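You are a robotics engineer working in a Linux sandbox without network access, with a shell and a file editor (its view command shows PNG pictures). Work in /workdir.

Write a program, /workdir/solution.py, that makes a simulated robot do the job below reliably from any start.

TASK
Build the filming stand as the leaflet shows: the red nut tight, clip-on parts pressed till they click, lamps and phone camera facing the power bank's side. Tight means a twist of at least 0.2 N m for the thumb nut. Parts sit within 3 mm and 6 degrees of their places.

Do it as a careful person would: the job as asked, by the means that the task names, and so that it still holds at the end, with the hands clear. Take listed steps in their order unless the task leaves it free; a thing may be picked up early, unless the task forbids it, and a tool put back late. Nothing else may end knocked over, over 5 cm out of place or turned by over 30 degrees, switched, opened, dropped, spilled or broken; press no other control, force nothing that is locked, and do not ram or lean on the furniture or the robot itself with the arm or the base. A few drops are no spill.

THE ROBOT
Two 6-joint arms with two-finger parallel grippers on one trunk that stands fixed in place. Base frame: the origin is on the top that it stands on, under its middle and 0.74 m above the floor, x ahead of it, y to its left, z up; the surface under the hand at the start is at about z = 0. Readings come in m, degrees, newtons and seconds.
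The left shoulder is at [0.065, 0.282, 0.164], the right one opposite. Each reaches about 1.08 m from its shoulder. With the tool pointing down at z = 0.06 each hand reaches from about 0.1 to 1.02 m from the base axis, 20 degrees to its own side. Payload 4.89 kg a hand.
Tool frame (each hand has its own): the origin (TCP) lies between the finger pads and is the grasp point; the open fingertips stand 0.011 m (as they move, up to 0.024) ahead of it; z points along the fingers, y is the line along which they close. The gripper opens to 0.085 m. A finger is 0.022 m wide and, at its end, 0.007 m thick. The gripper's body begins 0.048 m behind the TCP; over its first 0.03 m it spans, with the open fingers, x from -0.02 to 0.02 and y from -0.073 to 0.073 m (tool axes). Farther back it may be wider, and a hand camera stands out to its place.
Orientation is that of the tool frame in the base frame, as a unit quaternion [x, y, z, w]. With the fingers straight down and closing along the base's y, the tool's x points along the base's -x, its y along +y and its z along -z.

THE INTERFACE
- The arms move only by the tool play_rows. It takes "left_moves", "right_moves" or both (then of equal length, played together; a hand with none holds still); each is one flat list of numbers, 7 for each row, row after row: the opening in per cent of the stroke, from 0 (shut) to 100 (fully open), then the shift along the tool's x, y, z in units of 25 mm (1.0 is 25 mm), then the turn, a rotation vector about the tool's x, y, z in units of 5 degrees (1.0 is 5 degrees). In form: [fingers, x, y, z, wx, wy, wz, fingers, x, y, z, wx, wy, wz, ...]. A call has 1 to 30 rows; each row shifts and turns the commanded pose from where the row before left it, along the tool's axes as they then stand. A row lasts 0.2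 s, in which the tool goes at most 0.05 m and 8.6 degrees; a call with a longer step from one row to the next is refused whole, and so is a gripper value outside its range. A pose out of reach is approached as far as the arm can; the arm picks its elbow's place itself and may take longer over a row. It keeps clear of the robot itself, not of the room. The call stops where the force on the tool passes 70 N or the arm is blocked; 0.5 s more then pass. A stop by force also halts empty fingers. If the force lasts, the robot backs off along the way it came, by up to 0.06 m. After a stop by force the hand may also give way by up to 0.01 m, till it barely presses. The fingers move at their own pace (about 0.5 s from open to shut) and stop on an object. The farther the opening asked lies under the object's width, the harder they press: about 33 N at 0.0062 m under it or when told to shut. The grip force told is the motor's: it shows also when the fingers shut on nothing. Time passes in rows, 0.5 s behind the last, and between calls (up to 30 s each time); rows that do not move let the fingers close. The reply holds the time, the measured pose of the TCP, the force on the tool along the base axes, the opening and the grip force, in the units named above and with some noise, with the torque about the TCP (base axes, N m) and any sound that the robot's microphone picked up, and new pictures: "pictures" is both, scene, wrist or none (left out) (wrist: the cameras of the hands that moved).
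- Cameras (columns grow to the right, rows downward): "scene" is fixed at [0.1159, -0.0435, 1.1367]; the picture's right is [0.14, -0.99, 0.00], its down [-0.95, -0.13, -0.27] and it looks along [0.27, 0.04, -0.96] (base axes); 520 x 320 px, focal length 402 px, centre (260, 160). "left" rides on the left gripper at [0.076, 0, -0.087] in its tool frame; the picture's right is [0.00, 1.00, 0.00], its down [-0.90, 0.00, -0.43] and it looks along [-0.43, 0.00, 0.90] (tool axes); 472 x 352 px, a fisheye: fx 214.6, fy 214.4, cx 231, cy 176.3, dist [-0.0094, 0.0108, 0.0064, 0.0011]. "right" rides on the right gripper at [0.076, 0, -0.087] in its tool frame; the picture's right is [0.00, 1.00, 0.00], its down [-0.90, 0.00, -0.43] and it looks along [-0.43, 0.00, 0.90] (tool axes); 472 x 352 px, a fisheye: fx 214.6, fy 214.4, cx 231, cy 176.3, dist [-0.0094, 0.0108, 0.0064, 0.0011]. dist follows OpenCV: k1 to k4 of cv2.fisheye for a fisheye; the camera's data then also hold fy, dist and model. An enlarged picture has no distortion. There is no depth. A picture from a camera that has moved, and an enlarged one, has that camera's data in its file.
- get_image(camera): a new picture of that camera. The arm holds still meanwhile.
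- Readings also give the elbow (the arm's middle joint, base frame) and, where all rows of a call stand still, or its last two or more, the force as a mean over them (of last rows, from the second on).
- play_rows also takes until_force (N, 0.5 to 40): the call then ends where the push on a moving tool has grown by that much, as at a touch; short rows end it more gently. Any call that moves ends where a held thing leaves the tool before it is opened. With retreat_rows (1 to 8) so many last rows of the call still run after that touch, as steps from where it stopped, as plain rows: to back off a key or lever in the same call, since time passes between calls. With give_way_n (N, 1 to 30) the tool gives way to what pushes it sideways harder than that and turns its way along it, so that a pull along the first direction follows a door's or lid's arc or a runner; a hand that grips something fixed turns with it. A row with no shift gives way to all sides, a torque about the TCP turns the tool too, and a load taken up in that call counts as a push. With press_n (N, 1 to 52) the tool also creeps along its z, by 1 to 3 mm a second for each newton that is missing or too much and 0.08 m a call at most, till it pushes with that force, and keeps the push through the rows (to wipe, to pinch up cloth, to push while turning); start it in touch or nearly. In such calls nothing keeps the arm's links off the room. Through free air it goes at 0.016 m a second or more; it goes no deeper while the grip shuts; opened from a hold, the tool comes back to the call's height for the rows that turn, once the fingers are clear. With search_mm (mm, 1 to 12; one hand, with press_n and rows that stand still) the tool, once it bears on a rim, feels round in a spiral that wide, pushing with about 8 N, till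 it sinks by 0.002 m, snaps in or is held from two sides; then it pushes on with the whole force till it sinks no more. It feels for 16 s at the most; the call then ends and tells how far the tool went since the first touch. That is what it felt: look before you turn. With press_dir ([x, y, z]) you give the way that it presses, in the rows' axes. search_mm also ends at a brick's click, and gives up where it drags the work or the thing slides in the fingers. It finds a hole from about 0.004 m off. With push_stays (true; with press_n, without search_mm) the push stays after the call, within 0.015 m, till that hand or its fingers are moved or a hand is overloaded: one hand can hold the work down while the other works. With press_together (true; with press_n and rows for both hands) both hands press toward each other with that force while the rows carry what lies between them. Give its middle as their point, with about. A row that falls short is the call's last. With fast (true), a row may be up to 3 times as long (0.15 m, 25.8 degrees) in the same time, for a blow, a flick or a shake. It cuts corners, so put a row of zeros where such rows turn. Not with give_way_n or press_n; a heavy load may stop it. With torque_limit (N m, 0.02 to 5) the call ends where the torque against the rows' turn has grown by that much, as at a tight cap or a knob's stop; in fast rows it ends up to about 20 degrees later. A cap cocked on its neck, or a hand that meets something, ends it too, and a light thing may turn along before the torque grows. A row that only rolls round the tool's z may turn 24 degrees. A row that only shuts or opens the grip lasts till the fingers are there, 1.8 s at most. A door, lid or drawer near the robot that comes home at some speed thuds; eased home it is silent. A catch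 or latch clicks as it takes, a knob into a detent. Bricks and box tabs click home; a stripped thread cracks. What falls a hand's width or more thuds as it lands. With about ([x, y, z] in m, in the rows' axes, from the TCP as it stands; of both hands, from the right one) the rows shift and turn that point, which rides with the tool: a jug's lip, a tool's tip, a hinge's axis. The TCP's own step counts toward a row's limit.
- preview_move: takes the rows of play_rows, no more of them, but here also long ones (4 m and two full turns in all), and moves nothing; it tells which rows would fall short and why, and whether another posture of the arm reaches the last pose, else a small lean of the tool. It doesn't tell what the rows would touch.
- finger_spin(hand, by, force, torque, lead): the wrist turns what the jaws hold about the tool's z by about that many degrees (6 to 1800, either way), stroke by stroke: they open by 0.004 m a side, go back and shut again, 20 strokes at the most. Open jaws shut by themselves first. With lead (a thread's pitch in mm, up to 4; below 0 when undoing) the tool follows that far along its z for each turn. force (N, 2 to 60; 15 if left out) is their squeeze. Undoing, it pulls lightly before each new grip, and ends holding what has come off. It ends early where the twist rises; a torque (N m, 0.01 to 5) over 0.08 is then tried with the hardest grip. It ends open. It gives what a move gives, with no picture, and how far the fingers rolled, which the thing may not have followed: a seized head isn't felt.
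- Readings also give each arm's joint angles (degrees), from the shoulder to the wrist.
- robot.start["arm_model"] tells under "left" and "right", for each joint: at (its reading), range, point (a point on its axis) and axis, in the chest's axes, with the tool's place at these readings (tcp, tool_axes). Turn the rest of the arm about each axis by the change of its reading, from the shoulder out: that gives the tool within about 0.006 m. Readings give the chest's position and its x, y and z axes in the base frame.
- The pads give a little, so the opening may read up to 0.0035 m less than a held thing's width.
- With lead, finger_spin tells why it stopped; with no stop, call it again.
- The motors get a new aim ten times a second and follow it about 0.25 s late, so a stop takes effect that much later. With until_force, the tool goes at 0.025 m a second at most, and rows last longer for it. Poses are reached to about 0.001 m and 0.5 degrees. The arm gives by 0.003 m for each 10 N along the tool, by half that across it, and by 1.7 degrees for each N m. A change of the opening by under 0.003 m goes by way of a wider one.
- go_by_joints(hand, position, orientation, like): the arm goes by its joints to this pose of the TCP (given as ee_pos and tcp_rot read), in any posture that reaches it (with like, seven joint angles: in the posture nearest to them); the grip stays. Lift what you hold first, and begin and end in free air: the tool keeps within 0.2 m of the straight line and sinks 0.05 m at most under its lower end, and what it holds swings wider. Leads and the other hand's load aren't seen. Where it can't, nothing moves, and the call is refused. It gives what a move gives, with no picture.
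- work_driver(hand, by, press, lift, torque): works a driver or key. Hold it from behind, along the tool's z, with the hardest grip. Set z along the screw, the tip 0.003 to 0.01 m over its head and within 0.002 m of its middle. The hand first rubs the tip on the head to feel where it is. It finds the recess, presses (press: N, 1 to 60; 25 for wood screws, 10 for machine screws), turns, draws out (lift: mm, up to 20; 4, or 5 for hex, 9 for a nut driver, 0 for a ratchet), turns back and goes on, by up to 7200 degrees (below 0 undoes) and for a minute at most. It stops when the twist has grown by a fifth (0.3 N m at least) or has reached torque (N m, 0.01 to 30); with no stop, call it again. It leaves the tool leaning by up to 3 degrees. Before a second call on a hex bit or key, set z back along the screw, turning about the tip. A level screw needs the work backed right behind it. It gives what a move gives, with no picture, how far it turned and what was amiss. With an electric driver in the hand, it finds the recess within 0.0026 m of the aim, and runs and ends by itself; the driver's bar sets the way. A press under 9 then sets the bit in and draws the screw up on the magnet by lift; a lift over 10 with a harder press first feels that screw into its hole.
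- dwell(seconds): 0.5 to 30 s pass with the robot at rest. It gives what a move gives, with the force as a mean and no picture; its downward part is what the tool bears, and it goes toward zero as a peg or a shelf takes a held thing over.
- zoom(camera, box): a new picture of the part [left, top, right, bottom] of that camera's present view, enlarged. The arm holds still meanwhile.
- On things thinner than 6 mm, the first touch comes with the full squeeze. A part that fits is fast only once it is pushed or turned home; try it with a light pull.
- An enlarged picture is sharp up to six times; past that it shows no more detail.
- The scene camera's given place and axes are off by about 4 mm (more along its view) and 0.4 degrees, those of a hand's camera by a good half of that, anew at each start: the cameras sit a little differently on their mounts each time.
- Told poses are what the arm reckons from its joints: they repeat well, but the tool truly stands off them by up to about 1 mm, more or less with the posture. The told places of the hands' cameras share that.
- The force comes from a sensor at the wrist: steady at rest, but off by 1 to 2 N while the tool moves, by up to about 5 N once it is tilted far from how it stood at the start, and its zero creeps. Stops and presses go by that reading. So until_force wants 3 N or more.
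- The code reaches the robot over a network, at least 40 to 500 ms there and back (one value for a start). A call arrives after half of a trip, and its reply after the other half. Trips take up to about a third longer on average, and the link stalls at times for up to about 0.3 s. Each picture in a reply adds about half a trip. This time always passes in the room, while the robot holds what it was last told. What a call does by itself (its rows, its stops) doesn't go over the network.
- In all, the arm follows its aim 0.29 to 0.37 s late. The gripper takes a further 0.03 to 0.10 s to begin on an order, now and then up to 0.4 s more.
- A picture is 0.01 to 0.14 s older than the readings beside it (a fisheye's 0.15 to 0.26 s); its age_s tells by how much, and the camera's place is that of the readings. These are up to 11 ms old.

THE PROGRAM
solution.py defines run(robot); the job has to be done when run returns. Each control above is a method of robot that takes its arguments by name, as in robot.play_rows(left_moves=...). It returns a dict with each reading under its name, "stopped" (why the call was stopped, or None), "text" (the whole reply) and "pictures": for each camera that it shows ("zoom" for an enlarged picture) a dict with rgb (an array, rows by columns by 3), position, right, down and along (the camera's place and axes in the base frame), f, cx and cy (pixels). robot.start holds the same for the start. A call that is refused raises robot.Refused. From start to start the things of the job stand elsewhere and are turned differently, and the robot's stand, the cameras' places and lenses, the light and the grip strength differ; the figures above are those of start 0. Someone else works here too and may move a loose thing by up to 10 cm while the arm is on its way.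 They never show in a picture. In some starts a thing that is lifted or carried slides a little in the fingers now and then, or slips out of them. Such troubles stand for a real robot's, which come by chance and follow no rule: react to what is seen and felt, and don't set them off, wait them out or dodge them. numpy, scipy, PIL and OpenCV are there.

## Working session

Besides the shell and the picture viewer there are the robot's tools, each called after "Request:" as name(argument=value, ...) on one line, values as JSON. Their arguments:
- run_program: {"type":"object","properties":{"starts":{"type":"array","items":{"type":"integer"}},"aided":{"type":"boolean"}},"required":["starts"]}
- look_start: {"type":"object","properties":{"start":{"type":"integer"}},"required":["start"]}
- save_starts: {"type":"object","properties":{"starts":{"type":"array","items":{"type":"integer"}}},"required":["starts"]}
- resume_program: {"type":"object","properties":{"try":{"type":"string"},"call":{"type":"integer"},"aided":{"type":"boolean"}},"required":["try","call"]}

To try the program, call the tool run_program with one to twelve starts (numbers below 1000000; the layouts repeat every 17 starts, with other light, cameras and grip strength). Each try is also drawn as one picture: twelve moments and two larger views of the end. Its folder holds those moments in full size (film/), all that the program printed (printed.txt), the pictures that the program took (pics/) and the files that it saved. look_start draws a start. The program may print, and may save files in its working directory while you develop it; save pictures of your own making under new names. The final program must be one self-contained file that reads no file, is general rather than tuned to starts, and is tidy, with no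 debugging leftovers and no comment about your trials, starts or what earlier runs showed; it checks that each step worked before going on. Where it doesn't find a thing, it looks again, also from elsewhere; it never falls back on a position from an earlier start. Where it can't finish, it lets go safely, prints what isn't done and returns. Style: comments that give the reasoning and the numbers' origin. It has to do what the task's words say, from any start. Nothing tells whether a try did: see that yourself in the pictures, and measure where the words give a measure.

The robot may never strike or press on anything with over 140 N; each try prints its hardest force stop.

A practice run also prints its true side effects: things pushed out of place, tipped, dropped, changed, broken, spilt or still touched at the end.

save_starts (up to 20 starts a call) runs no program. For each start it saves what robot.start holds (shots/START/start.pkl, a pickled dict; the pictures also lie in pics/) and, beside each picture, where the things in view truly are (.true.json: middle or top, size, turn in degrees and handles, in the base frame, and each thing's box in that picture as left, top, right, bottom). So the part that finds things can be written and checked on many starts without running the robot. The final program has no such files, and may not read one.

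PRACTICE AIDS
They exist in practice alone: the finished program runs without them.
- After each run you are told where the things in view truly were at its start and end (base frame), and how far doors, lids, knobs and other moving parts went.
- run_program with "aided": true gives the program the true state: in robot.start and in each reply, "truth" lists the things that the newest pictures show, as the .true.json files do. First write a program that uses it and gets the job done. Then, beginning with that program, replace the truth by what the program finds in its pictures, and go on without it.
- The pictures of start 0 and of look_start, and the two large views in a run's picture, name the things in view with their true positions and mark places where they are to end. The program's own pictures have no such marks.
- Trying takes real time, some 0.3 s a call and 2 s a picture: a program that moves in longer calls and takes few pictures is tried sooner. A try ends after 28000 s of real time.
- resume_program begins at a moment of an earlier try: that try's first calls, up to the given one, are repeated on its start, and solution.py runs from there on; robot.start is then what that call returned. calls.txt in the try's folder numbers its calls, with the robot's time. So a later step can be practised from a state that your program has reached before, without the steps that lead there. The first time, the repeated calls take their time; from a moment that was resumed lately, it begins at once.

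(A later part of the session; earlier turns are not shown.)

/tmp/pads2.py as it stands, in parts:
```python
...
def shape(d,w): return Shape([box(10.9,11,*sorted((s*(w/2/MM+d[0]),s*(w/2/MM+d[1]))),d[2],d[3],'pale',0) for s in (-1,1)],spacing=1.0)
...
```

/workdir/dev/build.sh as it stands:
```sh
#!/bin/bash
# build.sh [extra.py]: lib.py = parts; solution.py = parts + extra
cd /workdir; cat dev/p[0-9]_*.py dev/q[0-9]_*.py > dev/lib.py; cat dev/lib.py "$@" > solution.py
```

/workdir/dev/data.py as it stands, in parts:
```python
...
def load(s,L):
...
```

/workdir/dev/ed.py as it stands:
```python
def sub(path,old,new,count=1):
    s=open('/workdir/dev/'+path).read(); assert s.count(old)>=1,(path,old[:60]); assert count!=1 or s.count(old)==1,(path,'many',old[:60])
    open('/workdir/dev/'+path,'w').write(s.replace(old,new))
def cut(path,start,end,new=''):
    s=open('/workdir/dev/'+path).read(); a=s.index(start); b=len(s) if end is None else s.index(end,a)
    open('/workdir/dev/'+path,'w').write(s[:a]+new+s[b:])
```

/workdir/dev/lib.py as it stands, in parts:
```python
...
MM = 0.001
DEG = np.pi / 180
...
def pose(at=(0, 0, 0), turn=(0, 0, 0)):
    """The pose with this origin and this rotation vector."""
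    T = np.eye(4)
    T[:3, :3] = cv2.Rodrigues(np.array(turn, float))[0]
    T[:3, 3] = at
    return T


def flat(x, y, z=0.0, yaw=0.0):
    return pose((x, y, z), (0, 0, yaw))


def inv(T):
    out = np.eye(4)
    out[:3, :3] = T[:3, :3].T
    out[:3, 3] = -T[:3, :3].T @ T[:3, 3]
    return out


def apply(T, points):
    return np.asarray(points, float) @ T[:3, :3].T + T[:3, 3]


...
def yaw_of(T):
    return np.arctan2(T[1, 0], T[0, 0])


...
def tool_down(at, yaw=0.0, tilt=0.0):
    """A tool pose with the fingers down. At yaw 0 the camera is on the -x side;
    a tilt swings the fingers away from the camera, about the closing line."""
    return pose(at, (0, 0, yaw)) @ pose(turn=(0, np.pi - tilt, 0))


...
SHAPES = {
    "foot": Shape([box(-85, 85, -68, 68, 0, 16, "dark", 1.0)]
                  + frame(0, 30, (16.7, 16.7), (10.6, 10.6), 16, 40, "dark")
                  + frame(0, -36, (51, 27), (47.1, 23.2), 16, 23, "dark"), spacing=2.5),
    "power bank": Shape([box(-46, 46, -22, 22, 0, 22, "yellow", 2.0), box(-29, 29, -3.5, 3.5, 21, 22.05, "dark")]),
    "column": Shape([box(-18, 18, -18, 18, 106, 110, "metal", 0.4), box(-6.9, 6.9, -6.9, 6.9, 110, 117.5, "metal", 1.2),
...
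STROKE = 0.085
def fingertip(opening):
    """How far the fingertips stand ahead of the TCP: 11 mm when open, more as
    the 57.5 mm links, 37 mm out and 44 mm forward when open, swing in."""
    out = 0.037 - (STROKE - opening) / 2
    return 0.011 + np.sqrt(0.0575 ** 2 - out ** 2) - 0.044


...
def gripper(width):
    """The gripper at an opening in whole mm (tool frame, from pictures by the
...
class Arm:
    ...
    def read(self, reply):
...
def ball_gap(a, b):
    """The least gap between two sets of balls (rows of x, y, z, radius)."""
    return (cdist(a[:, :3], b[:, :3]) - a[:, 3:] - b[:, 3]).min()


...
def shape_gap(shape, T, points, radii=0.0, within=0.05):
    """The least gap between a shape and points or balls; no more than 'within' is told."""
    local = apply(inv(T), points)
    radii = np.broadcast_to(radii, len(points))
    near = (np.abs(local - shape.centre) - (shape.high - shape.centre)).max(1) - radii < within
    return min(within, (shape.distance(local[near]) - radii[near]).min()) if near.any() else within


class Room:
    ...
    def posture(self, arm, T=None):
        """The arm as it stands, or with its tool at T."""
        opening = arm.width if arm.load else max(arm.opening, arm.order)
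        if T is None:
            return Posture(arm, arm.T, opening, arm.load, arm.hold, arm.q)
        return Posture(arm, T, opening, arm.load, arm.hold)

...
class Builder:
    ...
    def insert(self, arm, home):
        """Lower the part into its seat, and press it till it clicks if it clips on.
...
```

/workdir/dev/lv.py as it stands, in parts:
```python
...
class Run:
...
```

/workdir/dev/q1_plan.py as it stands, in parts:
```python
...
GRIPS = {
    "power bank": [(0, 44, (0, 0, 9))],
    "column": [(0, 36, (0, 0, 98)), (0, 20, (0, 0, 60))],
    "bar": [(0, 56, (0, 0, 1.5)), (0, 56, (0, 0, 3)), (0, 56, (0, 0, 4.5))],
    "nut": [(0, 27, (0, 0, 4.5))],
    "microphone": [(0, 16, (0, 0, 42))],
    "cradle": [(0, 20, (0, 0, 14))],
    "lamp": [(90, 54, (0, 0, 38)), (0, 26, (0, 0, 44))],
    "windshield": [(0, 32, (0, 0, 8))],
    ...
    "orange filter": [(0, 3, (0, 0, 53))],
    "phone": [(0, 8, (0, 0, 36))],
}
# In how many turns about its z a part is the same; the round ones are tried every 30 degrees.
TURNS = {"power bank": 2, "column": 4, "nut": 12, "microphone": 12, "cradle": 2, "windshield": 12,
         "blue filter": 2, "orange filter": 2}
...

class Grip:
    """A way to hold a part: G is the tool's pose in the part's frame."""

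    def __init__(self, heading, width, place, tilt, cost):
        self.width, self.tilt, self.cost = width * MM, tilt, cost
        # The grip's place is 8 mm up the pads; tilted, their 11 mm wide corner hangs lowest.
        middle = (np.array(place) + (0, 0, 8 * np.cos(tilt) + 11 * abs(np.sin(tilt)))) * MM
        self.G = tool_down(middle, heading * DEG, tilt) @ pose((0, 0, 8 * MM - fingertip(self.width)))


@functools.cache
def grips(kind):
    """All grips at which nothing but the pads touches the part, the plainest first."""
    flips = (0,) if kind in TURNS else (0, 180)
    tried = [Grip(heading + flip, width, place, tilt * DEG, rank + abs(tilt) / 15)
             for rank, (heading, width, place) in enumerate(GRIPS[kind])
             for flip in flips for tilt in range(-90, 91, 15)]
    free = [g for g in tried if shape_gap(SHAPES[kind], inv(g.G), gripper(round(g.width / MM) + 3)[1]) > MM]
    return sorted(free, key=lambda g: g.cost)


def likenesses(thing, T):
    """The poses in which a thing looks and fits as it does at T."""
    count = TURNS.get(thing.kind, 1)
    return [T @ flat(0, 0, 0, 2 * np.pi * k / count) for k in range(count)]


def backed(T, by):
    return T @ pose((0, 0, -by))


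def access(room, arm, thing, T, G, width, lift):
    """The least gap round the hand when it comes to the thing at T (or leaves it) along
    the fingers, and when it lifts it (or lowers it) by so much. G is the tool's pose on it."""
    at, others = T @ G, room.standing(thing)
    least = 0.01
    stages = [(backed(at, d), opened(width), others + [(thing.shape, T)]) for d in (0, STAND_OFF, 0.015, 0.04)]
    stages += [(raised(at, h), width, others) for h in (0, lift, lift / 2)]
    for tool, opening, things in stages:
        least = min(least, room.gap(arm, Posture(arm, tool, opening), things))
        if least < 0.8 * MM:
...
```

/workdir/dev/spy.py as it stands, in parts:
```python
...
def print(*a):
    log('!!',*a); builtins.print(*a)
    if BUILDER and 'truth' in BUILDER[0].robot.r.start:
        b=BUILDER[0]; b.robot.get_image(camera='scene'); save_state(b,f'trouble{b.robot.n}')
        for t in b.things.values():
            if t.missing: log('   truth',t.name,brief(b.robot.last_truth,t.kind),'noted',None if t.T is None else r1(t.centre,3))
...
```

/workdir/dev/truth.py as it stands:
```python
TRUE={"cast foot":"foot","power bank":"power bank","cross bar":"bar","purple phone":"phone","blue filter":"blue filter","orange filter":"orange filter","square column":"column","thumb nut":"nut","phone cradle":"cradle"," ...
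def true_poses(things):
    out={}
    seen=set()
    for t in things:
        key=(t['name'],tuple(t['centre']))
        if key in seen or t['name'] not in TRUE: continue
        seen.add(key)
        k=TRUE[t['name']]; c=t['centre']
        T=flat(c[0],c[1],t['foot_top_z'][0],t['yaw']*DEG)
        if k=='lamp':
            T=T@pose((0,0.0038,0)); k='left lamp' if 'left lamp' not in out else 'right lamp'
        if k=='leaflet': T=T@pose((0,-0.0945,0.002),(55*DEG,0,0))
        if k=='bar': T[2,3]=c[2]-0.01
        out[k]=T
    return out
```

```bash
cd /workdir; timeout 60 python3 -c "
import pickle,numpy as np,sys
sys.path.insert(0,'dev')
from lib import *
LAY=pickle.load(open('dev/layouts.pkl','rb'))
for s in range(17):
    l=LAY[s]; d=inv(l['bar rest'])@l['bar']; print(s,np.round(d[:3,3]/MM),round(yaw_of(d)/DEG),end=' | ')
"; echo; grep -v '\*\*\*' /tmp/dr.txt | awk '{print}' | grep -E 'windshield|nut' | cut -c1-70; sed -n 1,40p dev/drops.py | cut -c1-220
```

```text
0 [ 0.  0. 12.] 0 | 1 [ 0.  0. 12.] 0 | 2 [100. -75.   9.] -90 | 3 [-22. -50.   8.] 157 | 4 [-130.   60.    6.] 1 | 5 [ 0.  0. 12.] 0 | 6 [ 0.  0. 12.] 0 | 7 [ 0.  0. 12.] 0 | 8 [ 0.  0. 12.] 0 | 9 [ 0.  0. 12.] 0 | 10 [ 0.  0. 12.] 0 | 11 [111.  49.   8.] 1 | 12 [-12.  44.  10.] 3 | 13 [16. 32. 12.] -8 | 14 [-86.  14.  12.] 0 | 15 [145.   0.   9.] 0 | 16 [128.   0.  10.] 17 | 
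64 windshield 0.78 r1.60 1mm lean 90/90 z16 9s 
65 nut 0.83 r1.40 2mm lean 3/0 z12 7s 
68 nut 0.72 r1.70 1mm lean 0/0 z5 7s 
69 nut 0.59 r1.47 1mm lean 0/0 z5 5s 
69 windshield 0.84 r1.39 1mm lean 0/0 z20 9s 
73 nut 0.52 r1.34 1mm lean 0/0 z5 6s 
73 windshield 0.79 r1.30 0mm lean 0/0 z20 8s 
61 windshield 0.78 r1.61 1mm lean 180/180 z20 9s 
70 windshield 0.93 r1.48 0mm lean 0/0 z20 7s 
"""drops.py starts: the search for fallen parts on the records of run 025"""
import sys,time,os; sys.path.insert(0,'/workdir/dev')
from lv import *
from truth import TRUE
def crop(view,shape,T,others,draw=True):
    c=apply(T,shape.centre); p=view.project(c); r=int(max(1.25*shape.reach,0.035)*view.f/np.linalg.norm(view.eye-c))
    im=(255*(view.rgb/255.)**0.6).astype('uint8'); s=100/r
    M=np.array([[s,0,100-s*p[0]],[0,s,100-s*p[1]]]); im=cv2.warpAffine(im,M,(200,200),flags=cv2.INTER_CUBIC)
    t=Trace(view,shape,T,others,0.001)
    for q,o in zip(t.pixels@M[:,:2].T+M[:,2],t.outline):
        x,y=np.rint(q).astype(int)
        if 0<=x<200 and 0<=y<200: im[y,x]=(255,0,0) if o else (0,220,255)
    return im
def test(s,only=None):
    R=Run(f'025_start{s}'); known={}; rows=[]
    for r in R.of('drop'):
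        th,views=R.load(r); t0=time.time()
        for n,T in known.items(): R.room.things[n].T=T; R.room.things[n].missing=False
        others=R.room.around(th); c=apply(r['noted'],th.shape.centre)[:2]
        cache=f'/tmp/drop_{s}_{th.name}.npy'
        if only and th.name not in only and os.path.exists(cache): known[th.name]=np.load(cache); continue
        area=(*np.maximum(c-0.22,TABLE[:2]),*np.minimum(c+0.22,TABLE[2:]))
        rt,m,T=max([locate(th,views,others,area,rests) for rests in (RESTS.get(th.kind,[np.eye(4)]),None)],key=lambda f:f[0])
        ts=[t for t in r['truth'] if TRUE.get(t['name'])==th.kind]
        if T is None: print(s,th.name,'none',flush=True); continue
        cen=apply(T,th.shape.centre); t=min(ts,key=lambda t:np.linalg.norm(cen-t['centre'])) if ts else dict(centre=[0,0,0],tilt=0)
        d=np.linalg.norm(cen-t['centre'])/MM; a=lean_of(T)/DEG
        if 'filter' in th.name and abs(180-a-t['tilt'])<abs(a-t['tilt']): a=180-a
        bad=d>5 or abs(a-t['tilt'])>6 and not (th.name=='nut' and a>170)
        print(s,f"{th.name} {m:.2f} r{rt:.2f} {d:.0f}mm lean {a:.0f}/{t['tilt']} z{cen[2]/MM:.0f} {time.time()-t0:.0f}s",'***' if bad else '',flush=True)
        if m>0.2: known[th.name]=T; np.save(cache,T)
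        if bad or m<0.3: Image.fromarray(np.hstack([crop(v,th.shape,T,others) for v in views])).save(f'/tmp/dr_{s}_{th.name.replace(" ","")}.png')
if __name__=='__main__':
    only=[a for a in sys.argv[1:] if not a.isdigit()]
    for s in [a for a in sys.argv[1:] if a.isdigit()] or (64,65,68,69,73,61,62,66,70): test(s,only)
```

```bash
cd /workdir; cp -r dev /tmp/dev_before_handover; cat > /tmp/e.py <<'EOF'
import sys; sys.path.insert(0,'/workdir/dev')
from ed import *
# ---- grips
sub('q1_plan.py','''    "power bank": [(0, 44, (0, 0, 9))],
''','''    "power bank": [(0, 44, (x, 0, 9)) for x in (0, 15, -15)],
''')
sub('q1_plan.py','''    "bar": [(0, 56, (0, 0, 1.5)), (0, 56, (0, 0, 3)), (0, 56, (0, 0, 4.5))],
''','''    "bar": [(0, 56, (x, 0, z)) for x, z in ((0, 1.5), (0, 3), (0, 4.5), (18, 1.5), (-18, 1.5))],
''')
sub('q1_plan.py','''    "cradle": [(0, 20, (0, 0, 14))],
''','''    "cradle": [(0, 20, (x, 0, 14)) for x in (0, 14, -14)] + [(90, 72, (0, 0, 14))],
''')
sub('q1_plan.py','''    "phone": [(0, 8, (0, 0, 36))],
''','''    "phone": [(0, 8, (x, 0, 36)) for x in (0, 16, -16)],
''')
cut('q1_plan.py','class Grip:','def backed(','''class Grip:
    """A way to hold a part. G is the tool's pose in the part's frame; only a firm grip serves to mount it."""

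    def __init__(self, G, width, cost, firm):
        self.G, self.width, self.cost, self.firm = G, width, cost, firm

    def fits(self, shape):
        """Whether nothing but the pads touches the part."""
        return shape_gap(shape, inv(self.G), gripper(round(self.width / MM) + 3)[1]) > MM


@functools.cache
def grips(kind):
    """The firm grips on a part, the plainest first."""
    found = []
    for rank, (heading, width, place) in enumerate(GRIPS[kind]):
        for flip, tilt in itertools.product((0,) if kind in TURNS else (0, 180), range(-90, 91, 15)):
            # The grip's place is 8 mm up the pads; tilted, their 11 mm wide corner hangs lowest.
            middle = (np.array(place) + (0, 0, 8 * np.cos(tilt * DEG) + 11 * abs(np.sin(tilt * DEG)))) * MM
            G = tool_down(middle, (heading + flip) * DEG, tilt * DEG) @ pose((0, 0, 8 * MM - fingertip(width * MM)))
            found.append(Grip(G, width * MM, rank + abs(tilt) / 15, True))
    return sorted((grip for grip in found if grip.fits(SHAPES[kind])), key=lambda grip: grip.cost)


def pinches(thing):
    """Grips from above on a part as it lies, the surest first. Their cost
    weighs the part's leverage on the pads against the length that these touch."""
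    skin = thing.shape.skin(0.0015)
    middle, up, found = skin.mean(0), thing.T[2, :3], []
    for axis, angle, way in itertools.product(range(3), np.arange(0, 360, 15) * DEG, (1, -1)):
        y, z = way * np.eye(3)[axis], np.cos(angle) * np.eye(3)[axis - 1] + np.sin(angle) * np.eye(3)[axis - 2]
        if abs(up @ y) > 0.75 or up @ z > -0.45:
            continue
        R = np.array([np.cross(y, z), y, z]).T
        local = (skin - middle) @ R
        for side, back in itertools.product((0, 0.009, -0.009, 0.018, -0.018, 0.03, -0.03), (0, 0.005, 0.011, 0.02)):
            between_pads = local[abs(local[:, 0] - side) < 0.011]
            if not len(between_pads):
                continue
            # The fingertips go 10 mm past the part's middle, or till their corners nearly touch the table.
            reach = abs(between_pads[:, 1]).max() + 0.0135
            floor = apply(thing.T, middle)[2] + side * (up @ R[:, 0]) - abs(up @ R)[:2] @ (0.011, reach)
            tip = min(0.01, (floor - 0.3 * MM) / -(up @ z)) - back
            held = between_pads[(between_pads[:, 2] < tip) & (between_pads[:, 2] > tip - 0.0375)]
            if not len(held):
                continue
            low, high = held[:, 1].min(), held[:, 1].max()
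            faces = [held[abs(held[:, 1] - level) < 0.6 * MM][:, ::2] for level in (low, high)]
            start, end = np.max([face.min(0) for face in faces], axis=0), np.min([face.max(0) for face in faces], axis=0)
            length, bite = np.linalg.norm(end - start), tip - start[1]
            if 0.002 < high - low < STROKE - 0.008 and (end - start).min() > -MM and length > 0.005 and bite > 0.002:
                G = pose(middle + R @ (side, (low + high) / 2, tip - fingertip(high - low)), Rotation.from_matrix(R).as_rotvec())
                cost = (np.linalg.norm(start + end) / 2 + 0.015) / length + 0.004 / bite + 2 * abs(up @ y) + 1 + up @ z
                found.append(Grip(G, high - low, cost, False))
    return sorted((grip for grip in found if grip.fits(thing.shape)), key=lambda grip: grip.cost)


def likenesses(thing, T):
    """The poses in which a thing looks and fits as it does at T."""
    count = TURNS.get(thing.kind, 1)
    poses = [T @ flat(0, 0, 0, 2 * np.pi * k / count) for k in range(count)]
    return poses


''')
EOF
python3 /tmp/e.py; cat dev/state.py dev/lv.py | head -c 5000; ls runs/025_start67 | head -30; tail -n 30 runs/025_start67/log.txt | cut -c1-150
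```

```text
"""state.py runs/xxx/state_foo.pkl -> /tmp/state.py"""
import sys,pickle,zlib,base64,numpy as np,re
st=pickle.load(open(sys.argv[1],'rb'))
if 'start' not in st: st['start']=pickle.load(open('/workdir/shots/%d/start.pkl'%int(re.search(r'start(\d+)',sys.argv[1])[1]),'rb'))
for p in st['start']['pictures'].values(): p['rgb']=np.zeros_like(p['rgb'])
open('/tmp/state.py','w').write('STATE="%s"\n'%base64.b64encode(zlib.compress(pickle.dumps(st))).decode()); print('call',st['call'])
"""Offline access to a run's records: R=Run('runs/022_start1'); R.view(n), R.fit(k), R.sheet(ks)"""
import sys,pickle,glob; sys.path.insert(0,'/workdir/dev')
from lib import *
import lib as L, fake, grid
from PIL import Image, ImageDraw
def diff(A,B,axes=None):
    R=(A if axes is None else axes)[:3,:3]
    return f"{np.round(R.T@(B[:3,3]-A[:3,3])/MM,1)} {np.round(R.T@A[:3,:3]@turn_of(inv(A)@B)/DEG,1)}"
def overlay(view,items,others=()):
    im=(255*(view.rgb/255.)**0.6).astype('uint8')
    for shape,T in items:
        t=Trace(view,shape,T,others,0.001)
        for p,o in zip(t.pixels,t.outline):
            x,y=np.rint(p).astype(int); im[y:y+2,x:x+2]=(255,0,0) if o else (0,200,255)
    return im
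def sheet(ims,cols=4,scale=0.7,labels=None,out='/tmp/g.png'):
    w=int(472*scale); rows=(len(ims)+cols-1)//cols; S=Image.new('RGB',(cols*w,rows*w))
    for k,im in enumerate(ims):
        im=Image.fromarray(im); r=w/max(im.size); im=im.resize((int(im.size[0]*r),int(im.size[1]*r)),Image.LANCZOS)
        if labels: ImageDraw.Draw(im).text((2,2),str(labels[k]),fill=(255,255,0))
        S.paste(im,(k%cols*w,k//cols*w))
    S.save(out)
class Run:
    def __init__(s,d):
        d=d if '/' in d else glob.glob(f'/workdir/runs/{d}')[0]
        s.d=d; s.recs=[]; f=open(d+'/rec.pkl','rb')
        while True:
            try: s.recs.append(pickle.load(f))
            except Exception: break
        s.of=lambda kind:[r for r in s.recs if r['kind']==kind]
        s.start=s.of('start')[-1]['start']; robot=fake.Fake(0,L); robot.start=s.start
        s.room=Room(robot); s.scout=Scout(s.room); s.eyes=s.scout.eyes; s.views={r['n']:r for r in s.of('view')}; s.fits=s.of('fit'); s.spots=s.of('spot'); s.cache={}
        files=sorted(glob.glob(d+'/pics/*_zoom.png'),key=lambda p:int(p.split('/')[-1].split('_')[0]))
        s.files=dict(zip(sorted(s.views),files[len(files)-len(s.views):] if len(files)>len(s.views)+1 else files))
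    def view(s,n):
        v=s.views[n]; T=v.get('told',v.get('T'))
        for h,a in s.room.arms.items(): a.read(v['arms'][h])
        if n not in s.cache:
            rgb=np.array(Image.open(s.files[n]).convert('RGB'))
            w=s.cache[n]=View(dict(rgb=rgb,position=T[:3,3],right=T[:3,0],down=T[:3,1],along=T[:3,2],f=v['f'],cx=v['centre'][0]+.5,cy=v['centre'][1]+.5),v['T'] if 'T' in v else T@s.eyes.mounts[v['camera']],s.eyes.screens()); w.camera=v['camera']; w.n=n; w.truth=v['truth']
        return s.cache[n]
    def load(s,r):
        """set the room as it was for a fit or spot record; returns thing, views"""
        s.eyes.mounts.update(r['mounts'])
        for n,t in s.room.things.items(): t.T=r['T'][n]; t.missing=r['missing'][n]; t.host=s.room.things.get(r['host'][n])
        return s.room.things[r['name']],[s.view(n) for n in r['views']]
    def pictures(s,k):
        r=s.fits[k]; th,views=s.load(r)
        return [overlay(v,[(th.shape,r['after'])],s.room.around(th)) for v in views]
    def sheet(s,ks,**o):
        ims=[(k,im) for k in ks for im in s.pictures(k)]
        sheet([i for _,i in ims],labels=[k for k,_ in ims],**o)
calls.txt
film
film.png
log.txt
pics
printed.txt
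rec.pkl
solution.py
state_column.pkl
state_powerbank.pkl
state_trouble123.pkl
state_trouble141.pkl
state_trouble159.pkl
state_trouble177.pkl
state_trouble195.pkl
state_trouble213.pkl
state_trouble231.pkl
state_trouble249.pkl
state_trouble250.pkl
first drop 8
  spot power bank 0.46 True [0.14, 0.078, 0.011] yaw 98 lean 0
  spot windshield 0.90 True [0.062, -0.272, 0.02] yaw 0 lean 0
== power bank call 40 244s clicks 0
  look0 power bank: [0.8, -0.0, 0.2] [0.0, 0.0, -0.1] score 0.92 sup 0.84 seen 0.88 f855
  picked power bank left tilt 0 w44.1 F[0.3, 0.0, -1.3]
  look1 power bank held: [-0.2, -0.1, -0.1] [-0.0, -0.0, 0.0] score 0.79 sup 0.74 seen 0.75 f601
  look2 power bank held: [-0.1, -0.0, -0.7] [0.0, -0.3, -0.2] score 0.92 sup 0.84 seen 0.75 f601
  look3 foot: [0.3, -0.3, 0.1] [0.0, 0.0, -0.1] score 0.76 sup 0.70 seen 0.57 f1006
  inserted: off [0.2, 0.1, 0.4] [0.2, -0.1, -0.1]
== column call 87 383s clicks 0
   new keys {'right hand would fall short': 'row 1, 2, 3 (row 1: the arm would meet the other arm; short by 0.48 m and 18.0 d'}
  look4 column: [0.8, -0.6, -0.2] [0.0, 0.0, 0.4] score 0.79 sup 0.78 seen 0.88 f1395
  picked column right tilt -15 w36.1 F[-0.8, 0.7, -1.8]
   new keys {'left hand would fall short': 'row 2, 3, 4, 5, 6, 7, 8, 9 (row 2: the arm would meet the other arm; short by 0.'}
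!! Trying again: there is no room to put the column down.
!! Trying again: there is no room to put the column down.
!! Trying again: there is no room to put the column down.
!! Trying again: there is no room to put the column down.
!! Trying again: there is no room to put the column down.
!! Trying again: there is no room to put the column down.
!! Trying again: there is no room to put the column down.
!! Trying again: there is no room to put the column down.
!! GAVE UP 8 tries at the column failed
```

```bash
cd /workdir; ls runs/025_start67/film | head -20; export OMP_NUM_THREADS=1 OPENBLAS_NUM_THREADS=1; dev/build.sh; cat > /tmp/t.py <<'EOF'
import sys; sys.path.insert(0,'/workdir/dev')
from lv import *
R=Run('025_start67'); mv=R.of('move'); room=R.room
for m in mv:
    if m['n']>84: print(m['n'],m['hand'],np.round(m['pos'],3),len(m['rows'])//7,m['stopped'])
v=R.of('view')[-1]
for h,a in room.arms.items(): a.read(v['arms'][h]); print(h,np.round(a.q/DEG),np.round(a.T[:3,3],3))
l,r=room.arms.values(); print('gap',ball_gap(room.posture(l).balls,room.posture(r).balls))
EOF
timeout 100 python3 /tmp/t.py | head -c 3000; sed -n 84,124p runs/025_start67/calls.txt | cut -c1-60 | tr '\n' ';' | head -c 1500
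```

```text
00_0s.png
01_27s.png
02_79s.png
03_96s.png
04_123s.png
05_154s.png
06_204s.png
07_247s.png
08_294s.png
09_341s.png
10_400s.png
11_431s.png
85 left [0.316 0.04  0.047] 1 None
86 left [0.316 0.04  0.115] 7 None
87 left [0.316 0.04  0.115] 1 None
89 right [ 0.44  -0.197  0.441] 1 None
91 left [0.149 0.142 0.45 ] 19 None
92 left [0.149 0.142 0.45 ] 1 None
95 right [0.206 0.397 0.191] 29 None
96 right [0.206 0.397 0.191] 1 None
98 right [0.201 0.395 0.162] 4 None
99 right [0.201 0.395 0.162] 1 None
100 right [0.192 0.391 0.123] 4 None
101 right [0.192 0.391 0.123] 1 None
102 right [0.192 0.391 0.123] 1 None
103 right [0.192 0.391 0.123] 1 None
104 right [0.191 0.391 0.153] 8 None
105 right [0.191 0.391 0.153] 1 None
left [ 45. -28.  95.  67.  90. -48.] [0.149 0.142 0.45 ]
right [68. 62. 16. 67. 80. 42.] [0.206 0.397 0.191]
gap 0.03582000844430213
84 146.0 s play_rows;85 148.2 s play_rows;86 150.6 s play_rows;87 151.7 s play_rows;88 152.8 s preview_move;89 154.2 s play_rows;90 154.5 s preview_move;91 159.2 s play_rows;92 160.4 s play_rows;93 160.7 s preview_move;94 161.0 s preview_move;95 167.8 s play_rows;96 168.9 s play_rows;97 169.2 s zoom;98 171.1 s play_rows;99 172.3 s play_rows;100 175.2 s play_rows;101 176.4 s play_rows;102 177.9 s play_rows;103 179.1 s play_rows;104 181.7 s play_rows;105 182.8 s play_rows;106 190.3 s preview_move;107 191.4 s preview_move;108 191.7 s preview_move;109 192.6 s preview_move;110 194.2 s preview_move;111 195.3 s preview_move;112 197.2 s preview_move;113 197.4 s preview_move;114 199.8 s preview_move;115 200.2 s preview_move;116 204.3 s preview_move;117 205.1 s preview_move;118 205.9 s preview_move;119 207.8 s preview_move;120 209.2 s preview_move;121 209.4 s preview_move;122 211.3 s preview_move;123 214.2 s get_image;124 222.2 s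 preview_move;
```

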